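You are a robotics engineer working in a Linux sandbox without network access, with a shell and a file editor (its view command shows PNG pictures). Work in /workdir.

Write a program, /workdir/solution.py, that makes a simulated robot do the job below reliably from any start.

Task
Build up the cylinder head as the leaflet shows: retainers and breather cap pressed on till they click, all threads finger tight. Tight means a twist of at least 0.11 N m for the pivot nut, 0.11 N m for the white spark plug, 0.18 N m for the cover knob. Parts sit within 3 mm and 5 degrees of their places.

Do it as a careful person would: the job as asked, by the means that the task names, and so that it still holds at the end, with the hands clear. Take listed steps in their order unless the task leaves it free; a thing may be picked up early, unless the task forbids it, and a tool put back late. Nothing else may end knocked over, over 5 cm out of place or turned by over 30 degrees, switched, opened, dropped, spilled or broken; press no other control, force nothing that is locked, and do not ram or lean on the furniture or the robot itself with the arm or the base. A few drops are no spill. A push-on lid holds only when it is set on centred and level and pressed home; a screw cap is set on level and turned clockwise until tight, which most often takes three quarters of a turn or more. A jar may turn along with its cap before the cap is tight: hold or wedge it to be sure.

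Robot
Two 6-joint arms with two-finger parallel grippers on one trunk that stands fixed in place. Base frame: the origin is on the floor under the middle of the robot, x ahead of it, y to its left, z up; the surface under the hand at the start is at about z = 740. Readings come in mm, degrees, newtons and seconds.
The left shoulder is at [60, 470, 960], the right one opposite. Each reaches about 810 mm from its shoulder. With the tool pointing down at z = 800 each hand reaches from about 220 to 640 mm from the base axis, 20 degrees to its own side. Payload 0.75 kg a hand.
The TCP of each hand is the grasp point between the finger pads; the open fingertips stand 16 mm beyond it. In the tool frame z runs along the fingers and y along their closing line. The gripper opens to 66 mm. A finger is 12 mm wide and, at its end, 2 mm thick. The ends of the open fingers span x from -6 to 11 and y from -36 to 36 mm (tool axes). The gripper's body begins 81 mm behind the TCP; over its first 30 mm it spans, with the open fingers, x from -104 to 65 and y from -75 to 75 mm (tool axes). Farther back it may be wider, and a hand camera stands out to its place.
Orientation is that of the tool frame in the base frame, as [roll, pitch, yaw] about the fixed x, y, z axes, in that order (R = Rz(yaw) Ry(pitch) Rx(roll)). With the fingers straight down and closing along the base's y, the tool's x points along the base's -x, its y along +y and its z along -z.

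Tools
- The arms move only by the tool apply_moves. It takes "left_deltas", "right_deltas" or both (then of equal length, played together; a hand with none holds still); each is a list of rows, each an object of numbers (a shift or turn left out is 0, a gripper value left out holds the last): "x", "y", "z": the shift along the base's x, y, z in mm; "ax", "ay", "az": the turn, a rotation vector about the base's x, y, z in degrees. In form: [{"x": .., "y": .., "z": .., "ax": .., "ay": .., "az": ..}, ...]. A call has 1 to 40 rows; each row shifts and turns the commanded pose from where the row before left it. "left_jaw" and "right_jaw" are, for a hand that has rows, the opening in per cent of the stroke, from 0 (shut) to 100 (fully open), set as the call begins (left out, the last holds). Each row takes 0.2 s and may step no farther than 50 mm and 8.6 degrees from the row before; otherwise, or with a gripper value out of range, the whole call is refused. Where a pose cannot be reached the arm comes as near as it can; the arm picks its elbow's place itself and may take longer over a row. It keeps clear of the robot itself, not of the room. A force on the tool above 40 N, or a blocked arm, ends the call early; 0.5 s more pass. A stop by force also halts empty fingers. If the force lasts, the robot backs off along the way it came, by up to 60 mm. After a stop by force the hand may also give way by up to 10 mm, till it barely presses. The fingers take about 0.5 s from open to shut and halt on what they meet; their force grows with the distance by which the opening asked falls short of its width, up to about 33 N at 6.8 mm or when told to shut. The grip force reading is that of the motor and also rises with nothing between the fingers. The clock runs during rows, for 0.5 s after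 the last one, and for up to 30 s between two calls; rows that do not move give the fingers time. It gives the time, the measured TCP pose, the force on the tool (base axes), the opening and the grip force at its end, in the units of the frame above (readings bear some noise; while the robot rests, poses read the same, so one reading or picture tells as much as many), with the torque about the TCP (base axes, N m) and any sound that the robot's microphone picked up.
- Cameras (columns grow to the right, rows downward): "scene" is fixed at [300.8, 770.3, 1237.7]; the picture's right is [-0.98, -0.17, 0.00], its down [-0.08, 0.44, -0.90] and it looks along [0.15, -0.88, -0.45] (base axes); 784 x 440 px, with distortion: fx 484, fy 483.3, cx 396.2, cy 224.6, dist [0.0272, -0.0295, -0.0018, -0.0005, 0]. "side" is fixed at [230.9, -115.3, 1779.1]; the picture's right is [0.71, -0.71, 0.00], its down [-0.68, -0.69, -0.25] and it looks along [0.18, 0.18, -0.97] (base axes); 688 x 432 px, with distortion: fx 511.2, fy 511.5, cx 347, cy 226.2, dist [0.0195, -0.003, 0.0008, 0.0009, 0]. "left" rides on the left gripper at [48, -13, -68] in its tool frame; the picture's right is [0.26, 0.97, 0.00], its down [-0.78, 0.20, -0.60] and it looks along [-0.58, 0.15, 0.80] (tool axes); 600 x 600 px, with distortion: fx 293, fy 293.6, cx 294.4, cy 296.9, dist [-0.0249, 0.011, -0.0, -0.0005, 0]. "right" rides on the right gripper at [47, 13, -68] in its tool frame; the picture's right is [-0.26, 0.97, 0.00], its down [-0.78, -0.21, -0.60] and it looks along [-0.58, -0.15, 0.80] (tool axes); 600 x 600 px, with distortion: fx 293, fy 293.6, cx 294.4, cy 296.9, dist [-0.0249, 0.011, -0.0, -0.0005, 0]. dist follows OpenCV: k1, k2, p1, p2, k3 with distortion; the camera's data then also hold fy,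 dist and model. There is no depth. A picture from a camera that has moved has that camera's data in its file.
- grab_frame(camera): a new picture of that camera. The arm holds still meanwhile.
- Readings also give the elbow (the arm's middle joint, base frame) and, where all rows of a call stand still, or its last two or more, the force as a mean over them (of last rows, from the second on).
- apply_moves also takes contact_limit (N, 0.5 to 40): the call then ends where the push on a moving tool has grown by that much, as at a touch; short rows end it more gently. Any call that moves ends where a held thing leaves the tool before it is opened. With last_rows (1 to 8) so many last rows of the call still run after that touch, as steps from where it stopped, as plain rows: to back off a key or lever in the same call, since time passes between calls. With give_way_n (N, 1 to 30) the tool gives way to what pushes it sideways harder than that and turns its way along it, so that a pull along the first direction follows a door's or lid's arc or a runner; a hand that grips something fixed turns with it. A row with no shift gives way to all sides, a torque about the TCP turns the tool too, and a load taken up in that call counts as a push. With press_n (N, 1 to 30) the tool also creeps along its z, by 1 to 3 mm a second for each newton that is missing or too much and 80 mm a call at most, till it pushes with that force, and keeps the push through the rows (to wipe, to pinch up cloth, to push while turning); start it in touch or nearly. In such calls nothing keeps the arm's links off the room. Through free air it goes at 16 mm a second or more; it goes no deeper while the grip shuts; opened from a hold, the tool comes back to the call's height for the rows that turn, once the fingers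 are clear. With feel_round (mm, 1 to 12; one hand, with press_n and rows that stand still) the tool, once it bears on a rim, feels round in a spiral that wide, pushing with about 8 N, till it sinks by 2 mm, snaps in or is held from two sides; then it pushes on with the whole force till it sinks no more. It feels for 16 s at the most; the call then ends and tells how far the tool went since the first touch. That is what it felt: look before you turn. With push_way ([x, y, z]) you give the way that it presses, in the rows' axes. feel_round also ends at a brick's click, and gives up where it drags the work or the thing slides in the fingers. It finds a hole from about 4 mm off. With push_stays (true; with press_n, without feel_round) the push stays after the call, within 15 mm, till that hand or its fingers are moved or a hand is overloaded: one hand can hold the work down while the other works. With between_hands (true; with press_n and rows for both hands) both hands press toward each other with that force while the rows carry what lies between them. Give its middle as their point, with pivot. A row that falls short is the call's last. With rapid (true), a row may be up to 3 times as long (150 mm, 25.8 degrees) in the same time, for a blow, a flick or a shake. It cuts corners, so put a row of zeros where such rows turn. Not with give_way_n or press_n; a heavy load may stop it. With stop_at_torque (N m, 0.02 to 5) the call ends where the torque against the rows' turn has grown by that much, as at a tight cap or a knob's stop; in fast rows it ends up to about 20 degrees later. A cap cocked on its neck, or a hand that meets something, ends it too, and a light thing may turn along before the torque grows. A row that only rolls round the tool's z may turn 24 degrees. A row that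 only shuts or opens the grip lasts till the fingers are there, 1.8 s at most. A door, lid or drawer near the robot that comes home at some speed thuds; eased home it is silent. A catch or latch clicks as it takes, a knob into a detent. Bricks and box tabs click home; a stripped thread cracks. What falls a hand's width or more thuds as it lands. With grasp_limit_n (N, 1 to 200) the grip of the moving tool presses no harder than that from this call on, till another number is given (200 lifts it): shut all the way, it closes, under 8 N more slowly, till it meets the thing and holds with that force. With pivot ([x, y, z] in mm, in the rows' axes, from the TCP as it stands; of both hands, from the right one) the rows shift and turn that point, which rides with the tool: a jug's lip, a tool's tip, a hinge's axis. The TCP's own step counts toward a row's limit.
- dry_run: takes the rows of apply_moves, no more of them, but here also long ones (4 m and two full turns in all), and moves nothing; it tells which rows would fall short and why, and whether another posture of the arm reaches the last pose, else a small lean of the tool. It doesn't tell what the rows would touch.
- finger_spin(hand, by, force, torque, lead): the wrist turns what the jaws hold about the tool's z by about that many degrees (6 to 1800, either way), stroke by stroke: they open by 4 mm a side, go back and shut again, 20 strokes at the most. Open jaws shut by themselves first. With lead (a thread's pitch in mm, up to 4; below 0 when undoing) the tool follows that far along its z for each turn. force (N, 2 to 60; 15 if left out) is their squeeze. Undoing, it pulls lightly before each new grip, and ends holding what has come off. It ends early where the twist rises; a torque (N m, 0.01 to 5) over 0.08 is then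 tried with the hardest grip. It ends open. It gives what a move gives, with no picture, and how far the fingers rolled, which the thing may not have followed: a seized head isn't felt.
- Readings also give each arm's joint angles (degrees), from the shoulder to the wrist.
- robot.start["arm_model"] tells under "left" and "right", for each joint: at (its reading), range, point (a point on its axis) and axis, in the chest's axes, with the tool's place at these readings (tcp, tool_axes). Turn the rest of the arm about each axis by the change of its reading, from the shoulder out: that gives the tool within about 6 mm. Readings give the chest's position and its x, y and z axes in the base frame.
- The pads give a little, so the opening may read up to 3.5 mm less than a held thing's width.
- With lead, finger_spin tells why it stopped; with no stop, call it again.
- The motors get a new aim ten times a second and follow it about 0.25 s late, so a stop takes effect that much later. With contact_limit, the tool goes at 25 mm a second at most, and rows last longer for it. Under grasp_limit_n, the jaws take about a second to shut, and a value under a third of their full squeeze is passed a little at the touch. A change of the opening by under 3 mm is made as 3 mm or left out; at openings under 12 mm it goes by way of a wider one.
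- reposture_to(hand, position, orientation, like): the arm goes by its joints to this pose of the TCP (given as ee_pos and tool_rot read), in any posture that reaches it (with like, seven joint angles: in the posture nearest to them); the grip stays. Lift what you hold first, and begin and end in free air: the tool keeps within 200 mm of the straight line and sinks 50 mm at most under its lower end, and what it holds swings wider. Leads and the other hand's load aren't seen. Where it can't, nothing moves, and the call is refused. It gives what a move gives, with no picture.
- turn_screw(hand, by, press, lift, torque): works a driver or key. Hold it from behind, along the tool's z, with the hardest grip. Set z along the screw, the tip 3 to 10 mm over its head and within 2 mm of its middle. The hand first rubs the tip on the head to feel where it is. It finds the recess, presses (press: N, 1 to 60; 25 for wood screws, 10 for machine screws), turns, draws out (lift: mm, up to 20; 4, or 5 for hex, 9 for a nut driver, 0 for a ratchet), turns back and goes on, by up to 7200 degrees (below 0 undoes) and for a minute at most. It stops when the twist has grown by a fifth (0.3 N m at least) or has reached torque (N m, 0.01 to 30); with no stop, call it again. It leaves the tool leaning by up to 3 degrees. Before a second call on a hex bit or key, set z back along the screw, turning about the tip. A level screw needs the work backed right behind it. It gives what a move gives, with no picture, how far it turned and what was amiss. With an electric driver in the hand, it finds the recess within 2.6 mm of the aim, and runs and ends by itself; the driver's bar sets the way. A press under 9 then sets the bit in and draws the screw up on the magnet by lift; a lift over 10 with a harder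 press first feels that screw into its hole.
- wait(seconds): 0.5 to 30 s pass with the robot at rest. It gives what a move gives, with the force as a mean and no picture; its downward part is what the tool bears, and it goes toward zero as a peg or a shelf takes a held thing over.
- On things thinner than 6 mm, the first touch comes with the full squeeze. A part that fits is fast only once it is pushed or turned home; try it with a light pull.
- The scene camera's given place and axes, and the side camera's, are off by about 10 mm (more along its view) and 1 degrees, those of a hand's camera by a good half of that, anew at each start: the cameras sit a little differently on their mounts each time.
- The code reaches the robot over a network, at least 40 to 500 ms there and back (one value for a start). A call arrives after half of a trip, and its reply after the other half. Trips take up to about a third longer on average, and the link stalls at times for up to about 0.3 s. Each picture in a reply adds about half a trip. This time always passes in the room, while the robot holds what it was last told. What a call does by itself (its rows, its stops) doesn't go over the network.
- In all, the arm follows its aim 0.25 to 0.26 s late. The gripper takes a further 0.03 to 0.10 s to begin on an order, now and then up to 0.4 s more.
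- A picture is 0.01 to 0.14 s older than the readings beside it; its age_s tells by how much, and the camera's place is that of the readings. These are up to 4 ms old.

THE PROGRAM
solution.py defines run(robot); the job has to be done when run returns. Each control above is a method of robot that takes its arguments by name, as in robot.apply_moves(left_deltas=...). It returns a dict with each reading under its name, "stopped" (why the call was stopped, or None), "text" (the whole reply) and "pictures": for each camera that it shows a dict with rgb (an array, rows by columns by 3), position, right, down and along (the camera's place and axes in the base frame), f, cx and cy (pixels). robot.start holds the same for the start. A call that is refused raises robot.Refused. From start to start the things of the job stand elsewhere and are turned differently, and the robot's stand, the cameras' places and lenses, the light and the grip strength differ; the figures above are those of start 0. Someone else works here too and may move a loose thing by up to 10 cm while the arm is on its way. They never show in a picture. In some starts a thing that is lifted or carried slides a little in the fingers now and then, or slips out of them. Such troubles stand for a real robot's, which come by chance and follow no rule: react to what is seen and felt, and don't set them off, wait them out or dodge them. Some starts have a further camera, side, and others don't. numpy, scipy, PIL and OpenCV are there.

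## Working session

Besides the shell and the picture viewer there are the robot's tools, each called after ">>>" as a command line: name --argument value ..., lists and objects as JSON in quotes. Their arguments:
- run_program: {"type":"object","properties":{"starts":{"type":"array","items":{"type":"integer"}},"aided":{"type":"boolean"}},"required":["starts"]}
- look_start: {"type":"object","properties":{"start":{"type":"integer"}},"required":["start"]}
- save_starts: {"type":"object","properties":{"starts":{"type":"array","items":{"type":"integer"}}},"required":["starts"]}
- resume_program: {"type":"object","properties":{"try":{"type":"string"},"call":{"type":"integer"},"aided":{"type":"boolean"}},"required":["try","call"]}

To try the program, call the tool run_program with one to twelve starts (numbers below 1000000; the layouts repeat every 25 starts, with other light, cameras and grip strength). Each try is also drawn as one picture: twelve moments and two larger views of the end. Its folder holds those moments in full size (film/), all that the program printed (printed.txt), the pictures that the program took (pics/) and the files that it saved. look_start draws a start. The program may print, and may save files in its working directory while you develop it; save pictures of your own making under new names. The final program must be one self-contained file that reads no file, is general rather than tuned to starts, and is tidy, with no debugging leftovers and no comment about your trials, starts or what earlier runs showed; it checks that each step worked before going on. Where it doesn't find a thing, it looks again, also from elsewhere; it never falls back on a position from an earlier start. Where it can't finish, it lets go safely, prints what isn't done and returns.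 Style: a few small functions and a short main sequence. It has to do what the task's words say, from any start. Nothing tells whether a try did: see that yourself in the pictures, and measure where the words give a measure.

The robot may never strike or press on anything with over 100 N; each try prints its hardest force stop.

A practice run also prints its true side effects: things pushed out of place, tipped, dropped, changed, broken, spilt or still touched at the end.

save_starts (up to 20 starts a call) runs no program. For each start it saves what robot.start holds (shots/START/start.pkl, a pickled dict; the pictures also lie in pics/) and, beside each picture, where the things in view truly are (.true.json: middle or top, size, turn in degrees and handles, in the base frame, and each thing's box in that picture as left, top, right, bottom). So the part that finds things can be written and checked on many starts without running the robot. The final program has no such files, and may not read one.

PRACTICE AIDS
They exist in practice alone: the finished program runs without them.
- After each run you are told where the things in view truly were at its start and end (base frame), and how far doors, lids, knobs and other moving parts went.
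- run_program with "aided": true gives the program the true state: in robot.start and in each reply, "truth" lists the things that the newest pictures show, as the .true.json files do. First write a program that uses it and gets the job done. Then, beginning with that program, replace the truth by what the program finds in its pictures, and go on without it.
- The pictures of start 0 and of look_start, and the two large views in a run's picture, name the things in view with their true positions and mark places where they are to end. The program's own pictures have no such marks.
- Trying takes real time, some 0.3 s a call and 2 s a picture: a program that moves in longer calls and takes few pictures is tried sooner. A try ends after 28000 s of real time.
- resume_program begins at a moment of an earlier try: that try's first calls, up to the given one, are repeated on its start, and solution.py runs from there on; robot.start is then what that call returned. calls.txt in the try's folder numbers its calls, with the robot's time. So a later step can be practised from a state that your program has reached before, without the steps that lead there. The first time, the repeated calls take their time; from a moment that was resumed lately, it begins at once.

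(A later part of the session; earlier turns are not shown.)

```bash
cd /workdir; cat src/geom.py src/sight.py src/world.py
```

```text
import copy
import itertools
from collections import Counter, namedtuple
from contextlib import suppress
from dataclasses import dataclass
from functools import cache, cached_property

import cv2
import numpy as np
from numpy.linalg import inv, norm
from scipy.optimize import LinearConstraint, least_squares, milp
from scipy.spatial import ConvexHull
from scipy.spatial.transform import Rotation

# ---------------------------------------------------------------- geometry

X, Y, Z = np.eye(3)


def unit(v):
    return np.asarray(v, float) / (norm(v, axis=-1, keepdims=True) + 1e-12)


def turn(degrees):
    """Rotation matrix of a rotation vector."""
    return cv2.Rodrigues(np.radians(np.asarray(degrees, float)))[0]


def turn_vector(rotation):
    return np.degrees(cv2.Rodrigues(np.ascontiguousarray(rotation[:3, :3]))[0].ravel())


def angle(a, b):
    return np.degrees(np.arccos(np.clip(unit(a) @ unit(b), -1, 1)))


def bearing(v):
    return np.degrees(np.arctan2(v[1], v[0]))


def pose(place=(0, 0, 0), rotation=np.eye(3)):
    frame = np.eye(4)
    frame[:3, :3], frame[:3, 3] = rotation, place
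    return frame


def nudge(x):
    return pose(x[:3], turn(x[3:6]))


def apply(frame, points):
    return np.asarray(points, float) @ frame[:3, :3].T + frame[:3, 3]


def apply_each(frames, points):
    return points @ frames[:, :3, :3].transpose(0, 2, 1) + frames[:, None, :3, 3]


def lifted(frame, height, way=Z):
    return pose(height * way) @ frame


def about(point, degrees):
    """The motion that turns round a point."""
    return pose(point, turn(degrees)) @ pose(-np.asarray(point, float))


def ring(radius, z, centre=(0, 0), sides=24):
    t = np.arange(sides) * 2 * np.pi / sides
    return np.c_[centre[0] + radius * np.cos(t), centre[1] + radius * np.sin(t), np.full(sides, z)]


def plate(size, radius, z, centre=(0, 0)):
    """Corners of a rectangle with rounded corners."""
    steps = np.linspace(0, 90, 5 if radius else 1)
    t = np.radians(np.concatenate([steps + 90 * k for k in range(4)]))
    corners = np.repeat([(1, 1), (-1, 1), (-1, -1), (1, -1)], len(steps), 0)
    xy = centre + corners * (np.array(size) / 2 - radius) + radius * np.c_[np.cos(t), np.sin(t)]
    return np.c_[xy, np.full(len(t), z)]


def prism(outline, top):
    return np.vstack([outline, outline * (1, 1, 0) + top * Z])


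def post(radius, bottom, top, centre=(0, 0), sides=24):
    return prism(ring(radius, bottom, centre, sides), top)


def faces(corners):
    """Bounding planes of the convex hull."""
    return np.unique(ConvexHull(corners).equations.round(5), axis=0)


def depth_outside(solids, points):
    """How far each point is, at the least, from the nearest solid; negative inside."""
    return np.min([(points @ s[:, :3].T + s[:, 3]).max(-1) for s in solids], 0)


def entry(solid, eye, rays):
    """After how many of its lengths each ray enters the solid."""
    rate = rays @ solid[:, :3].T
    t = -(solid[:, :3] @ eye + solid[:, 3]) / np.where(rate == 0, 1e-9, rate)
    enter, leave = np.where(rate < 0, t, 0).max(1), np.where(rate >= 0, t, np.inf).min(1)
    return np.where(enter < leave, enter, np.inf)


def behind(solid, eye, points):
    """Which points the solid hides from the eye."""
    return entry(solid, eye, points - eye) < 1.0002


def moved(solids, frame):
    back = inv(frame)
    return [solid @ back for solid in solids]


def scatter(triangles, area):
    """About one point for each `area` of the triangles, with the number of its triangle."""
    total = np.cumsum(norm(np.cross(*(triangles[:, 1:] - triangles[:, :1]).transpose(1, 0, 2)), axis=1) / 2)
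    for n, i in enumerate(np.searchsorted(total, np.arange(area / 2, total[-1], area))):
        a, b = sorted((n * 0.7549 % 1, n * 0.5698 % 1))
        yield i, (a, b - a, 1 - b) @ triangles[i]


class Shape:
    """Convex solids with rims and printed lines on them, sampled along their edges."""

    SMOOTH, SHARP, PRINTED = range(3)

    def __init__(self, solids, rims=(), prints=(), lines=(), step=2.0):
        self.bodies, self.solids = solids, [faces(corners) for corners in solids]
        self.corners = np.vstack([*solids, *lines])
        self.step, rows, skin = step, [], []
        for owner, corners in enumerate(solids):
            hull = ConvexHull(corners)
            skin += [np.r_[p, hull.equations[i, :3], owner] for i, p in scatter(corners[hull.simplices], 2 * step ** 2)]
            for i, k in itertools.product(range(len(hull.simplices)), range(3)):
                j = hull.neighbors[i, k]
                n1, n2 = hull.equations[[i, j], :3]
                if i < j and n1 @ n2 < 0.9999:
                    ends = corners[np.delete(hull.simplices[i], k)]
                    rows += self._sample(*ends, n1, n2, n1 @ n2 < 0.8, owner)
        for kind, loops in ((self.SHARP, rims), (self.PRINTED, prints)):
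            for loop in loops:
                up = unit(np.cross(loop[1] - loop[0], loop[2] - loop[1]))
                for a, b in zip(loop, np.roll(loop, -1, 0)):
                    rows += self._sample(a + 0.1 * up, b + 0.1 * up, up, up, kind, -1)
        for a, b in lines:
            rows += self._sample(a, b, Z, -Z, self.SHARP, -1)
        self.rows, self.skin = (self._bare(np.array(found)) for found in (rows, skin))

    def _sample(self, a, b, n1, n2, kind, owner):
        count = max(1, round(norm(b - a) / self.step))
        return [np.r_[a + (b - a) * (k + 0.5) / count, unit(b - a), n1, n2, kind, norm(b - a) / count, owner] for k in range(count)]

    def _bare(self, rows):
        """Leave out what lies within or against another of the solids."""
        for owner, solid in enumerate(self.solids):
            rows = rows[(rows[:, -1] == owner) | (depth_outside([solid], rows[:, :3]) > 0.01)] if len(rows) else rows
        return rows

    def _unhidden(self, rows, eye):
        for owner, solid in enumerate(self.solids):
            rows = rows[(rows[:, -1] == owner) | ~behind(solid, eye, rows[:, :3])]
        return rows

    def edges(self, eye):
        """Points, directions and kinds of the edges that show from the eye."""
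        rows = self.rows
        f1, f2 = (((eye - rows[:, :3]) * rows[:, k:k + 3]).sum(1) > 0 for k in (6, 9))
        rows = self._unhidden(rows[(f1 != f2) | (f1 & (rows[:, 12] != self.SMOOTH))], eye)
        return rows[:, :3], rows[:, 3:6], rows[:, 12] == self.PRINTED

    def surface(self, eye):
        """Points of the surface that shows from the eye, the area that each shows, and its solid."""
        rows = self._unhidden(self.skin[((eye - self.skin[:, :3]) * self.skin[:, 3:6]).sum(1) > 0], eye)
        return rows[:, :3], 2 * self.step ** 2 * (unit(eye - rows[:, :3]) * rows[:, 3:6]).sum(1), rows[:, 6].astype(int)


HOOK = [lambda *a: None]  # dev
note = lambda *a: HOOK[0](*a)  # dev
from geom import *

# ---------------------------------------------------------------- pictures

BINS = 8


class Picture:
    """A camera frame. `blind` holds the solids that block its view, in its own frame, and `hands` those of the robot."""

    def __init__(self, data):
        self.rgb = np.ascontiguousarray(data["rgb"])
        self.focal = np.array([data["f"], data.get("fy", data["f"])])
        self.centre = np.array([data["cx"], data["cy"]])
        self.dist = np.array(data.get("dist", np.zeros(5)), float)
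        u, _, v = np.linalg.svd(np.c_[data["right"], data["down"], data["along"]])
        self.pose = pose(data["position"], u @ v)
        self.blind, self.hands = [], []

    def pixels(self, points):
        """Pixels of points given in the camera's frame."""
        xy = np.clip(points[..., :2] / np.maximum(points[..., 2:], 1), -1.8, 1.8)
        x, y = xy[..., :1], xy[..., 1:]
        k1, k2, p1, p2, k3 = self.dist
        r = x * x + y * y
        skew = np.concatenate([2 * p1 * x * y + p2 * (r + 2 * x * x), p1 * (r + 2 * y * y) + 2 * p2 * x * y], -1)
        return (xy * (1 + r * (k1 + r * (k2 + r * k3))) + skew) * self.focal + self.centre

    def shows(self, points):
        uv = self.pixels(points)
        seen = (points[:, 2] > 15) & (uv > 4).all(1) & (uv < np.array(self.rgb.shape[1::-1]) - 5).all(1)
        for solid in self.blind:
            seen[seen] = ~behind(solid, np.zeros(3), points[seen])
        return seen

    def outline(self, shape, frame):
        """The visible edges of a shape that stands at `frame` before the camera."""
        points, ways, printed = shape.edges(inv(frame)[:3, 3])
        seen = self.shows(apply(frame, points))
        points, ways = points[seen], ways[seen]
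        uv = self.pixels(apply(frame, points))
        along = unit(self.pixels(apply(frame, points + 0.1 * ways)) - uv)
        return points, uv, along, printed[seen]

    def repainted(self, rgb):
        other = copy.copy(self)
        other.__dict__ = {name: value for name, value in vars(self).items() if name not in ("tone", "chamfer")}
        other.rgb = rgb
        return other

    @cached_property
    def tone(self):
        return 16 * np.sqrt(cv2.GaussianBlur(self.rgb.astype(np.float32), (0, 0), 0.8) + 4)

    @cached_property
    def chamfer(self):
        """For each direction, the distance from every pixel to the nearest edge that runs that way."""
        smooth = cv2.GaussianBlur(self.tone, (0, 0), 0.7)
        dx, dy = (cv2.Sobel(smooth, cv2.CV_16S, *d) for d in ((1, 0), (0, 1)))
        size = np.hypot(dx, dy)
        low = max(14.0, 3 * float(np.median(size.max(2))))
        edge = cv2.Canny(dx, dy, low, 1.5 * low, L2gradient=True) > 0
        slope = np.take_along_axis(np.arctan2(dx, -dy), size.argmax(2)[..., None], 2)[..., 0] * BINS / np.pi
        off = [np.abs((slope - k + BINS / 2) % BINS - BINS / 2) for k in range(BINS)]
        return np.array([cv2.distanceTransform(np.uint8(~edge | (o > 0.9)), cv2.DIST_L2, 3).clip(0, 999) for o in off], np.float16)

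    def misfit(self, uv, along):
        """Distance from each pixel to an edge of the given direction."""
        way = np.rint(np.arctan2(along[:, 1], along[:, 0]) * BINS / np.pi).astype(int) % BINS
        u, v = (np.clip(np.rint(uv[..., k]).astype(int), 0, self.rgb.shape[1 - k] - 1) for k in (0, 1))
        return np.float32(self.chamfer[way, v, u])

    def crossings(self, uv, along, printed, window):
        """Offsets and strengths of the four clearest edges on a line across each point."""
        s = np.arange(-window - 3, window + 3.1, 0.5)
        line = uv[:, None] + s[:, None] * (along @ [[0, -1], [1, 0]])[:, None]
        tone = sum(sample(self.tone, line + k * along[:, None]) for k in (-1, 0, 1)) / 3
        step = norm(tone[:, 8:-4] - tone[:, 4:-8], axis=2) / 3.4
        white = cv2.GaussianBlur(tone[..., 0] + tone[..., 2], (7, 1), 1.2)
        left, mid, right = white[:, :-12], white[:, 6:-6], white[:, 12:]
        ridge = np.where(mid - np.maximum(left, right) > 4, (2 * mid - left - right) / 8, 0)
        r = np.where(printed[:, None], ridge, step)
        peaks = np.where((r[:, 1:-1] > r[:, :-2]) & (r[:, 1:-1] >= r[:, 2:]) & (r[:, 1:-1] > 2), r[:, 1:-1], 0)
        i = np.argsort(-peaks, 1)[:, :4]
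        a, b, c = (np.take_along_axis(r, i + k, 1) for k in range(3))
        shift = np.clip((a - c) / (2 * np.minimum(a - 2 * b + c, -1e-6)), -0.5, 0.5)
        return s[i + 7] + shift / 2, np.minimum(np.take_along_axis(peaks, i, 1) / 12, 1)

    def support(self, shape, frame):
        """How much more of the shape's outline lies on edges than off them."""
        _, uv, along, printed = self.outline(shape, frame)
        offset, strength = self.crossings(uv, along, printed, 2) if len(uv) else np.zeros((2, 0, 1))
        return ((np.sqrt(strength) * np.exp(-offset ** 2 / 2)).max(1) - 0.4).sum()


def sample(image, uv):
    return cv2.remap(image, np.float32(uv), None, cv2.INTER_LINEAR, borderMode=cv2.BORDER_REPLICATE)


def linearise(views, place, x):
    """For each view the visible edge points, and how they move in the picture with x."""
    frames = [place(x + 1e-3 * e) for e in np.eye(len(x))]
    for k, ((picture, shape), frame) in enumerate(zip(views, place(x))):
        points, uv, along, printed = picture.outline(shape, frame)
        if len(points):
            rate = np.stack([picture.pixels(apply(f[k], points)) - uv for f in frames], -1) / 1e-3
            yield picture, uv, along, printed, rate


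def search(views, place, x, scales, seed=0):
    """Annealed random search for the x that lays the shapes' edges on the pictures' edges."""
    rng, cloud = np.random.default_rng(seed), None
    found = list(linearise(views, place, x))
    for scale in scales:
        if cloud is None:
            cloud = rng.normal(size=(6000, len(x)))
        else:
            cloud = cloud[rng.integers(len(cloud), size=(3, 2000))]
            cloud = cloud[0] + (cloud[1] - cloud[2]) * rng.uniform(0, 0.7, (2000, 1)) ** 2
        cost = (cloud ** 2).sum(1) / 400
        for picture, uv, along, _, rate in found:
            few = slice(None, None, 1 + len(uv) // 250)
            guess = uv[few] + np.einsum("pij,nj->npi", rate[few], cloud - x)
            cost += np.minimum(picture.misfit(guess, along[few]) / scale, 1).mean(1) / len(found)
        cloud = cloud[np.argsort(cost)[:120]]
    return cloud[0]


def fit(views, place, x, windows):
    """Fit x, which is standard normal beforehand, so that each (picture, shape) agrees at place(x).

    Returns x, its information matrix and the share of the edges that were found.
    """
    information, share = np.eye(len(x)), 0
    for window in windows:
        sigma, rows = max(0.7, 0.3 * window), []
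        for picture, uv, along, printed, rate in linearise(views, place, x):
            across = np.einsum("pi,pij->pj", along @ [[0, -1], [1, 0]], rate)
            rows.append((across, *picture.crossings(uv, along, printed, window)))
        if not rows:
            break
        rate, offset, strength = (np.vstack(column) for column in zip(*rows))
        step = np.zeros(len(x))
        for _ in range(8):
            error = offset - (rate @ step)[:, None]
            weight = strength * np.exp(-0.5 * (error / sigma) ** 2)
            weight /= weight.sum(1, keepdims=True) + 0.1
            gain = rate.T / (2 * sigma) ** 2
            information = gain * weight.sum(1) @ rate + np.eye(len(x))
            step += np.linalg.solve(information, gain @ (weight * error).sum(1) - x - step)
        x, share = x + step, (weight.sum(1) > 0.4).mean()
    return x, information, share
from sight import *

# ---------------------------------------------------------------- the work
# Work frame: the origin is on the board under the middle of the head, x points to the leaflet.

BOARD_SIZE, BOARD_MIDDLE, BOARD_THICK = (309, 721), (-30.1, 0), 10
TABLE_HEIGHT = 740
SIDES = (20, -20)

# size, middle, corner radius, bottom and top
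BLOCKS = [(BOARD_SIZE, BOARD_MIDDLE, 0, -BOARD_THICK, 0), ((32.6, 82.6), (80.3, 175.5), 4, 0, 29.5),
          ((39.7, 90.9), (82.5, -176.3), 4, 0, 21), ((34.4, 34.4), (18.2, -165.6), 4, 0, 11.3),
          ((8, 120), (-52.5, -165), 0, 0, 8), ((8, 120), (-97.5, -165), 0, 0, 8),
          ((159.5, 163.5), (0, 0), 5, 0, 11), ((141.6, 100.4), (0, 0), 18.5, 11, 90), ((98, 94), (18, 0), 18.5, 90, 98)]
TUB = prism(plate((320, 250), 0, -BOARD_THICK, (250, -560)), 85)
TABLE = prism(plate((2000, 3000), 0, -500, (780, 0)), -BOARD_THICK)

BLUE, YELLOW, CORK, RED, BLACK, WHITE, STEEL = range(7)


def fixtures(more_solids=(), more_rims=()):
    """The board with its print, the holders and the bare head."""
    solids = [prism(plate(size, radius, bottom, middle), top) for size, middle, radius, bottom, top in BLOCKS]
    solids += [post(7.4, 98, 118, (18, 0))]
    for y in SIDES:
        solids += [post(5.5, 98, 128, (18, y)), post(3.8, 128, 147, (18, y)), post(2.6, 104, 127, (-4, y))]
    rims = [ring(11.6, 98, (-54.2, 0)), ring(7.9, 98, (-54.2, 0)), plate((77.2, 71.5), 7.4, 104, (18, 0)),
            ring(7.2, 21, (82.5, -150.6)), ring(3.1, 21, (82.5, -205.8)), ring(4.7, 11.3, (18.2, -165.6))]
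    prints = [ring(13.9, 0, (x, y)) for x in (-125, -65) for y in (150, 200)]
    prints += [ring(11.8, 0, (x, 270.1)) for x in (-124.7, -65)]
    prints += [plate((66.8, 25.3), 5, 0, (3.5, y)) for y in (150, 200)]
    prints += [plate((167.2, 172.2), 5, 0), plate((107.2, 104.2), 5, 0, (-15.2, -285.7))]
    return Shape([*solids, *more_solids], [*rims, *more_rims], prints, step=4)


@cache
def floor_map():
    heights = np.full((1600, 1600), -BOARD_THICK, np.float32)
    for size, middle, radius, _, top in BLOCKS:
        cv2.fillConvexPoly(heights, np.int32(np.rint(2 * plate(size, radius, 0, middle)[:, 1::-1] + 800)), top)
    return heights


def floor_height(xy):
    """The height of what a thing would rest on there."""
    cells = np.rint(2 * xy[..., :2] + 800).astype(int).clip(0, 1599)
    return floor_map()[cells[..., 0], cells[..., 1]].astype(float)


class Relief:
    """A height map of convex bodies on the table, also widened by several margins."""

    CELL, SIZE, MARGINS = 1.5, np.array([640, 1000]), np.float32([-1.5, 0, 1.5, 3, 4.5, 7.5, 12, 24])

    def __init__(self, bodies):
        top, sky = np.full(self.SIZE, -BOARD_THICK, np.float32), 1e6 * Z
        for corners in bodies:
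            window = tuple(slice(low, high + 1) for low, high in zip(self.cells(corners.min(0)), self.cells(corners.max(0))))
            xy = (np.mgrid[window].reshape(2, -1).T - self.SIZE / 2) * self.CELL
            height = sky[2] * (1 - entry(faces(corners), sky, np.c_[xy, np.zeros(len(xy))] - sky))
            top[window] = np.maximum(top[window], height.reshape(top[window].shape))
        layers = [cv2.erode(top, None), top]
        for k in range(round(self.MARGINS[-1] / self.CELL)):
            layers.append(cv2.dilate(layers[-1], cv2.getStructuringElement((cv2.MORPH_RECT, cv2.MORPH_CROSS)[k % 2], (3, 3))))
        self.tops = np.array([layers[round(margin / self.CELL) + 1].ravel() for margin in self.MARGINS])

    def cells(self, points):
        return np.rint(points[..., :2] / self.CELL + self.SIZE / 2).astype(int).clip(0, self.SIZE - 1)

    def room(self, points):
        """How far, at the least, each set of points keeps from the bodies; negative where it cuts in."""
        cells = self.cells(points) @ (self.SIZE[1], 1)
        return np.max([np.minimum((points[..., 2] - top[cells]).min(-1), margin) for top, margin in zip(self.tops, self.MARGINS)], 0)


def find_board(pictures):
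    """The rough pose of the work frame in the base frame, from the board's green."""
    grid = np.dstack([*np.mgrid[0:1000:8, -1000:1000:8], np.full((125, 250), TABLE_HEIGHT + BOARD_THICK)])
    green, seen = np.zeros((2, *grid.shape[:2]), np.float32)
    for picture in pictures:
        points = apply(inv(picture.pose), grid)
        r, g, b = sample(cv2.blur(np.float32(picture.rgb), (3, 3)), picture.pixels(points)).transpose(2, 0, 1) + 4
        shown = picture.shows(points.reshape(-1, 3)).reshape(seen.shape)
        green += shown * (g > 1.27 * r) * (g > b) * (b > 0.7 * g)
        seen += shown * (g > 0.4 * np.percentile(picture.rgb, 90))
    vote, fits = green / np.maximum(np.maximum(seen, green), 1), []
    for yaw in np.arange(-30, 30.1, 1.5):
        cells = np.dstack(np.mgrid[-440:441:8, -440:441:8]) @ turn(yaw * Z)[:2, :2]
        inside = (np.abs(cells - BOARD_MIDDLE) < np.divide(BOARD_SIZE, 2)).all(2) & (np.abs(cells) > 80).any(2)
        score = cv2.filter2D(vote, -1, np.float32(inside), borderType=cv2.BORDER_CONSTANT)
        score = cv2.GaussianBlur(score, (0, 0), 2)
        fits.append((score.max(), yaw, grid.reshape(-1, 3)[score.argmax()]))
    score, yaw, place = max(fits, key=lambda found: found[0] * (1 - (found[1] / 100) ** 2))
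    return pose(place, turn(yaw * Z)) if score > 300 else None
```

```bash
cd /workdir; cat src/kin.py src/parts.py
```

```text
from world import *

# ---------------------------------------------------------------- the arms' build

UPPER, FORE, HAND, BEND = 305.86, 300.0, 199.7, 11.236
LIMITS = np.array([(-170, 170), (-100, 66), (16, 170), (-165, 165), (10, 121), (-170, 170)])
DOWN = np.diag([-1.0, 1, -1])
STROKE = 66.0
FINGER_TIP = np.array([(-1.32, -0.1, 14.7), (8.43, 0.04, 15), (8.28, 1.9, 15), (-1.3, 1.9, 14.7)])
FINGER_ROOT = np.array([(-13.83, 3.4, -20), (15.03, 3.85, -20), (15.3, 17.28, -20), (-13.8, 17.3, -20)])


def forward(q):
    """The tool's pose, from the shoulder, at these joint angles."""
    waist = turn(q[0] * Z)
    fore = waist @ turn((q[1] + q[2]) * Y)
    tool = fore @ turn(q[3] * Z) @ turn(q[4] * Y) @ turn(q[5] * Z)
    return pose(UPPER * waist @ turn((q[1] + BEND) * Y) @ Z + FORE * fore @ Z + HAND * tool @ Z, tool)


def inverse(tool):
    """Joint angles for poses from the shoulder; beyond reach the elbow is dead straight, which is past its limit."""
    x, y, z = np.moveaxis(tool[..., :3, 3] - HAND * tool[..., :3, 2], -1, 0)
    elbow = np.arccos(np.clip((x * x + y * y + z * z - UPPER ** 2 - FORE ** 2) / (2 * UPPER * FORE), -1, 1))
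    waist, upper = np.arctan2(y, x), np.arctan2(np.hypot(x, y), z) - np.arctan2(FORE * np.sin(elbow), UPPER + FORE * np.cos(elbow))
    m = Rotation.from_euler("yz", np.stack([upper + elbow, waist], -1)).inv().as_matrix() @ tool[..., :3, :3]
    wrist = np.arctan2(m[..., 1, 2], m[..., 0, 2]), np.arccos(m[..., 2, 2].clip(-1, 1)), np.arctan2(m[..., 2, 1], -m[..., 2, 0])
    return np.degrees(np.stack([waist, upper, elbow, *wrist], -1)) + (0, -BEND, BEND, 0, 0, 0)


def allowed(q, margin=0):
    margin = margin * np.array([1, 0.5, 1, 1, 1, 1])
    return ((LIMITS[:, 0] + margin < q) & (q < LIMITS[:, 1] - margin)).all(-1)


def fingers(gap, length=1.0, margin=0.0):
    """Corners of both fingers; `length` 1 reaches 35 mm back from the tips."""
    corners = np.vstack([FINGER_TIP, FINGER_TIP + length * (FINGER_ROOT - FINGER_TIP)])
    corners = corners + margin * np.array([(-1, -1, 1), (1, -1, 1), (1, 1, 1), (-1, 1, 1)] * 2)
    return [(corners + gap / 2 * Y) * (1, s, 1) for s in (1, -1)]


def finger_outline(gap):
    pairs = ((0, 4), (0, 1), (2, 6))
    return Shape([], lines=[finger[[a, b]] for finger in fingers(gap, 0.9) for a, b in pairs], step=1.0)


class Calibration:
    """Kalman filter of what one arm's readings leave out.

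    State: the work's place and turn (4), the camera's seat (6), steady (6) and passing (6) joint errors.
    """

    PRIOR = np.r_[25, 25, 3, 3, 5, 5, 8, 0.7, 0.7, 0.7, 1.5, 1, 1, 3, 2.5, 4, np.zeros(6)]
    PLAY = np.array([0.1, 0.12, 0.12, 0.25, 0.25, 0.3])

    def __init__(self, work, mount):
        self.work, self.mount, self.q = work, mount, None
        self.state, self.spread = np.zeros(22), np.diag(self.PRIOR ** 2)

    def base(self, state=None):
        """The shoulder's pose in the work frame."""
        s = self.state if state is None else state
        return inv(self.work @ pose(s[:3], turn(s[3] * Z)))

    def offset(self, state=None):
        s = self.state if state is None else state
        return s[10:16] + s[16:]

    def tool(self, q, state=None):
        return self.base(state) @ forward(q + self.offset(state))

    def seat(self, state=None):
        return self.mount @ nudge((self.state if state is None else state)[4:10])

    def travel(self, q):
        """The passing errors fade as the joints move."""
        way = 1e3 if self.q is None else np.abs(q - self.q) + 0.1 * np.abs(q - self.q).max()
        keep = np.r_[np.ones(16), np.exp(-(way + 0.3) / 12) * np.ones(6)]
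        self.q, self.state = q, self.state * keep
        self.spread = keep[:, None] * self.spread * keep + np.diag((1 - keep ** 2) * np.r_[np.zeros(16), self.PLAY] ** 2)

    def follow(self, motion):
        """The board has made this motion."""
        self.work = inv(self.base()) @ motion @ self.base() @ self.work

    def loosen(self, mm):
        """The board may have shifted by about that much."""
        self.spread = self.spread + np.diag(np.r_[mm, mm, 0, mm / 4, np.zeros(18)] ** 2)

    def learn(self, picture, shape, frame_of, least=0):
        """Correct the state from a shape that stands at frame_of(state) before the camera.

        Gives the share of it that was found, or a half where too little of it is in view.
        """
        root = np.linalg.cholesky(self.spread + 1e-9 * np.eye(22))
        views, x, fits = [(picture, shape)], np.zeros(22), []

        def place(x):
            return [frame_of(self.state + root @ x)]

        found = list(linearise(views, place, x))
        if not found or len(found[0][1]) < 40:
            return 0.5
        doubt = np.median(norm(found[0][4], axis=(1, 2)))
        for attempt in range(4 if doubt > 10 else 1):
            if doubt > 4:
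                x = search(views, place, x, np.geomspace(doubt, 3, int(doubt ** 0.4) + 7), attempt)
            fits.append(fit(views, place, x, (7, 4, 2, 2)))
            if fits[-1][2] > max(least, 0.65):
                break
        x, information, share = max(fits, key=lambda result: result[2])
        if share > max(least, np.interp(doubt, (6, 15), (0.45, 0.62))):
            self.state, self.spread = self.state + root @ x, root @ inv(information) @ root.T
        return share
from kin import *

# ---------------------------------------------------------------- the parts
# A part's frame has its origin in the middle of its underside.

UPRIGHT, FLIPPED, LYING, ON_EDGE = (turn(degrees * X) for degrees in (0, 180, 90, -90))
Grip = namedtuple("Grip", "frame width fee")


@dataclass(eq=False)
class Kind:
    name: str
    pieces: list            # corners and colour of each convex piece
    rims: list
    rests: list             # the ways it may come to lie
    grips: list
    clear: float            # heights over its place: clear of all on the head,
    ledge: float            # caught, being off centre,
    loose: float = 0        # and resting loosely
    lean: float = 54        # of the hand, at the most, when it goes in
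    topple: float = 0       # tilt from which it falls back to rest
    turns: int = 24         # how often in a full turn it looks the same
    twins: tuple = ()       # axes of the half turns after which it looks nearly the same
    reversible: bool = False
    coiled: bool = False    # only its outline tells its pose
    weight: float = 0       # height of its centre of mass over its middle
    click: tuple = None     # height of its top and the fingers' gap, for pressing it on
    thread: tuple = None    # pitch, and height and width of where the fingers turn it

    def __post_init__(self):
        solids, self.tints = [corners for corners, _ in self.pieces], np.array([tint for _, tint in self.pieces])
        low, high = np.vstack(solids).min(0), np.vstack(solids).max(0)
        self.middle, self.size, self.breadth = (low + high) / 2, norm(high - low), min(high - low)
        self.shape = Shape(solids, self.rims, step=1 + (self.size > 120))
        self.shape.rows[:, 12] *= not self.coiled
        self.sketch = Shape(solids, self.rims, step=min(self.size, 2.5 * self.breadth + 15) / 12)
        corners = self.shape.corners[ConvexHull(self.shape.corners).vertices]
        self.hull = np.vstack([self.sketch.skin[:, :3], corners[::1 + (self.turns > 6)]])
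        self.long = X if self.turns < 3 else Z

    def alike(self, frame):
        """The poses that can't be told from this one."""
        ends = [frame, frame @ about(self.middle, 180 * X)][:1 + self.reversible]
        return np.array([end @ pose(rotation=turn(360 * k / self.turns * Z)) for end in ends for k in range(self.turns)])

    def nearest(self, frame, other):
        """Of the poses that can't be told from this one, that which is turned most like the other."""
        frame = min(self.alike(frame), key=lambda like: norm((like - other)[:3, :3]))
        return frame @ pose(rotation=turn(turn_vector(inv(frame) @ other) * Z * (self.turns > 6)))

    def lowest(self, frame):
        return apply(frame, self.hull)[:, 2].min()


def hexagon(across, bottom, top):
    return post(across / 3 ** 0.5, bottom, top, sides=6)


def lathe(*profile):
    return np.vstack([ring(radius, z) for radius, z in profile])


def bore(radius, top):
    return [ring(radius, top), ring(radius, 0)[::-1]]


def band(outer, inner, top):
    """A flat loop as convex pieces."""
    pairs = zip(outer, inner, np.roll(outer, 1, 0), np.roll(inner, 1, 0))
    return [prism(np.array(corners), top) for corners in pairs]


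def grips(middle, width, headings=(0,), roll=0, fee=0):
    """The fingers close along the y of a grip's frame."""
    return [Grip(pose(middle, turn(roll * X) @ turn(heading * Z)), width, fee) for heading in headings]


SPRING = Kind("valve spring", [(lathe((8.5, 0), (9.5, 1), (9.5, 20), (8.5, 21)), BLUE)], bore(7.5, 21), [UPRIGHT, LYING],
              grips((0, 0, 15), 19) + grips((0, 0, 10.5), 21, roll=90, fee=12), clear=35, ledge=32, topple=24, reversible=True, coiled=True)
RETAINER = Kind("spring retainer", [(post(10.2, 0, 6.7), BLACK)], bore(4.1, 6.7), [UPRIGHT, LYING],
                grips((0, 0, 6.3), 20), clear=13, ledge=9.7, loose=1, topple=44, reversible=True, click=(7.5, 12.5))
ROD = Kind("push rod", [(lathe((1, 0), (2.6, 0.8), (3.5, 2.5), (3.5, 91.5), (2.6, 93.2), (1, 94)), STEEL)], [], [LYING],
           grips((0, 0, 85), 6.5), clear=61, ledge=57.5, lean=72, reversible=True)
ROCKER = Kind("rocker arm", [(prism(np.vstack([ring(5.4, 0, (-21.8, 0)), ring(7.7, 0, (23.5, 0))]), 10), STEEL),
                             (prism(np.vstack([ring(8.5, 0), ring(5, 0, (-12, 0), 4), ring(5, 0, (12, 0), 4)]), 10), STEEL),
                             (lathe((5.5, 10), (4.1, 12.2), (1.5, 13.3)) + 24 * X, STEEL)],
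              [ring(4.5, 10), ring(5.2, 0)[::-1], ring(5.6, 10, (24, 0)), ring(5.1, 0, (24, 0))[::-1]], [UPRIGHT, LYING, ON_EDGE],
              grips((2, 0, 6.5), 16.4, (0, 180)) + grips((4, 0, 5), 10, (0, 180), roll=90)
              + grips((-19, 0, 6), 11.4, (0, 180), fee=8) + grips((21, 0, 6), 15.2, (0, 180), fee=8), clear=23, ledge=19.8, topple=46, turns=1, twins=(X, Y, Z))
NUT = Kind("pivot nut", [(hexagon(13.6, 1.2, 12.6), YELLOW), (post(8.3, 0, 1.2), YELLOW)], bore(4.3, 12.6), [UPRIGHT, FLIPPED, LYING],
           grips((0, 0, 8.5), 13.5) + grips((0, 0, 7), 15.7, (30,), fee=8), clear=13, ledge=9.8, loose=8, topple=22, turns=6,
           twins=(X,), thread=(1.25, 9.6, 13.5))
PLUG = Kind("spark plug", [(post(6.7, 1, 17.5), STEEL), (post(9.2, 17.5, 25.4), STEEL), (hexagon(20.9, 25.4, 35.3), STEEL),
                           (lathe((5.9, 35.3), (5.7, 65), (4.3, 68.5)), WHITE), (post(3.1, 68.5, 76.2), STEEL)], [], [turn(95 * X)],
            grips((0, 0, 44), 11.5, (0, 15, 30, 45)) + grips((0, 0, 60), 11, (0, 15, 30, 45), fee=6) + grips((0, 0, 10), 13.2, (0, 15, 30, 45), fee=6),
            clear=20, ledge=16.6, loose=3.6, lean=100, turns=6, weight=-10, thread=(1.25, 31, 21))
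GASKET = Kind("gasket", [(piece, CORK) for piece in band(plate((98, 94), 18, 0), plate((80, 76), 9, 0), 4)], [], [UPRIGHT],
              [grip for x, y, heading in ((-40.5, 38.5, 45), (-27, 42.5, 0), (0, 42.5, 0), (27, 42.5, 0), (40.5, 38.5, -45), (44.5, 0, 90))
               for grip in grips((x, y, 3.5), 9, (heading, heading + 180))], clear=58, ledge=5, turns=2)
COVER = Kind("rocker cover", [(prism(plate((87, 82.2), 11.7, 3), 53.5), RED), (prism(plate((98, 94), 17.6, 0), 3), RED),
                              (prism(plate((65, 35.5), 8.5, 53.5, (6.5, 0)), 65), RED)],
             [ring(3.2, 65), ring(4.6, 65, (28, 0))], [UPRIGHT], grips((0, 0, 60.5), 35, (0, 180)), clear=54, ledge=2.5, turns=1, twins=(Z,))
KNOB = Kind("cover knob", [(post(13.3, 65, 76), BLACK), (post(6, 59.5, 65), STEEL), (post(2.6, 0, 59.5), STEEL)], [], [turn(82 * X)],
            grips((0, 0, 69.5), 26) + grips((0, 0, 48), 5.2, fee=6), clear=60, ledge=57, loose=6, lean=100, weight=12, thread=(1.0, 70, 26))
CAP = Kind("breather cap", [(lathe((8.8, 9.3), (8.8, 21.3), (6.6, 24)), YELLOW), (lathe((3.3, 0), (4.2, 1.5), (4.2, 9.3)), STEEL)], [],
           [LYING], grips((0, 0, 16), 17.5) + grips((0, 0, 12), 24, roll=90, fee=12), clear=12, ledge=9.3, loose=0.8, lean=100, weight=4, click=(24, 0))


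@dataclass(eq=False)
class Part:
    kind: Kind
    goal: np.ndarray
    pose: np.ndarray = None     # None while it isn't known
    last_seen: np.ndarray = None
    holder: np.ndarray = None   # its pose in the holder, if it comes in one
    perched: bool = False       # in a holder or on the head, not lying on the ground
    sure: bool = False          # more than one view has told how it lies
    placed: bool = False
    done: bool = False
    fixture: bool = False
    awkward: bool = False       # it lay out of easy reach

    def solids(self):
        return [] if self.pose is None or self.fixture else moved(self.kind.shape.solids, self.pose)

    def bodies(self):
        return [] if self.pose is None or self.fixture else [apply(self.pose, corners) for corners in self.kind.shape.bodies]

    def middle(self):
        return apply(self.pose, self.kind.middle)

    def seat(self):
        return lifted(self.goal, self.kind.loose)

    def lose(self):
        self.last_seen = self.last_seen if self.pose is None else self.middle()
        self.pose, self.perched, self.sure, self.placed = None, False, False, False


def parts_list():
    """In the leaflet's order."""
    pairs = [(SPRING, -4, 96), (RETAINER, -4, 118.5), (ROD, 42, 38), (ROCKER, 18, 128.5), (NUT, 18, 138.6)]
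    singles = [(PLUG, -54.2, 81.4), (GASKET, 18, 98), (COVER, 18, 102), (KNOB, 18, 110), (CAP, 46, 157.7)]
    parts = [Part(kind, pose((x, y, z))) for kind, x, z in pairs for y in SIDES]
    for part, y in zip((part for part in parts if part.kind is ROD), (150, 200)):
        part.pose = part.holder = pose((80.3, y, 0))
        part.perched = True
    return parts + [Part(kind, pose((x, 0, z))) for kind, x, z in singles]
```

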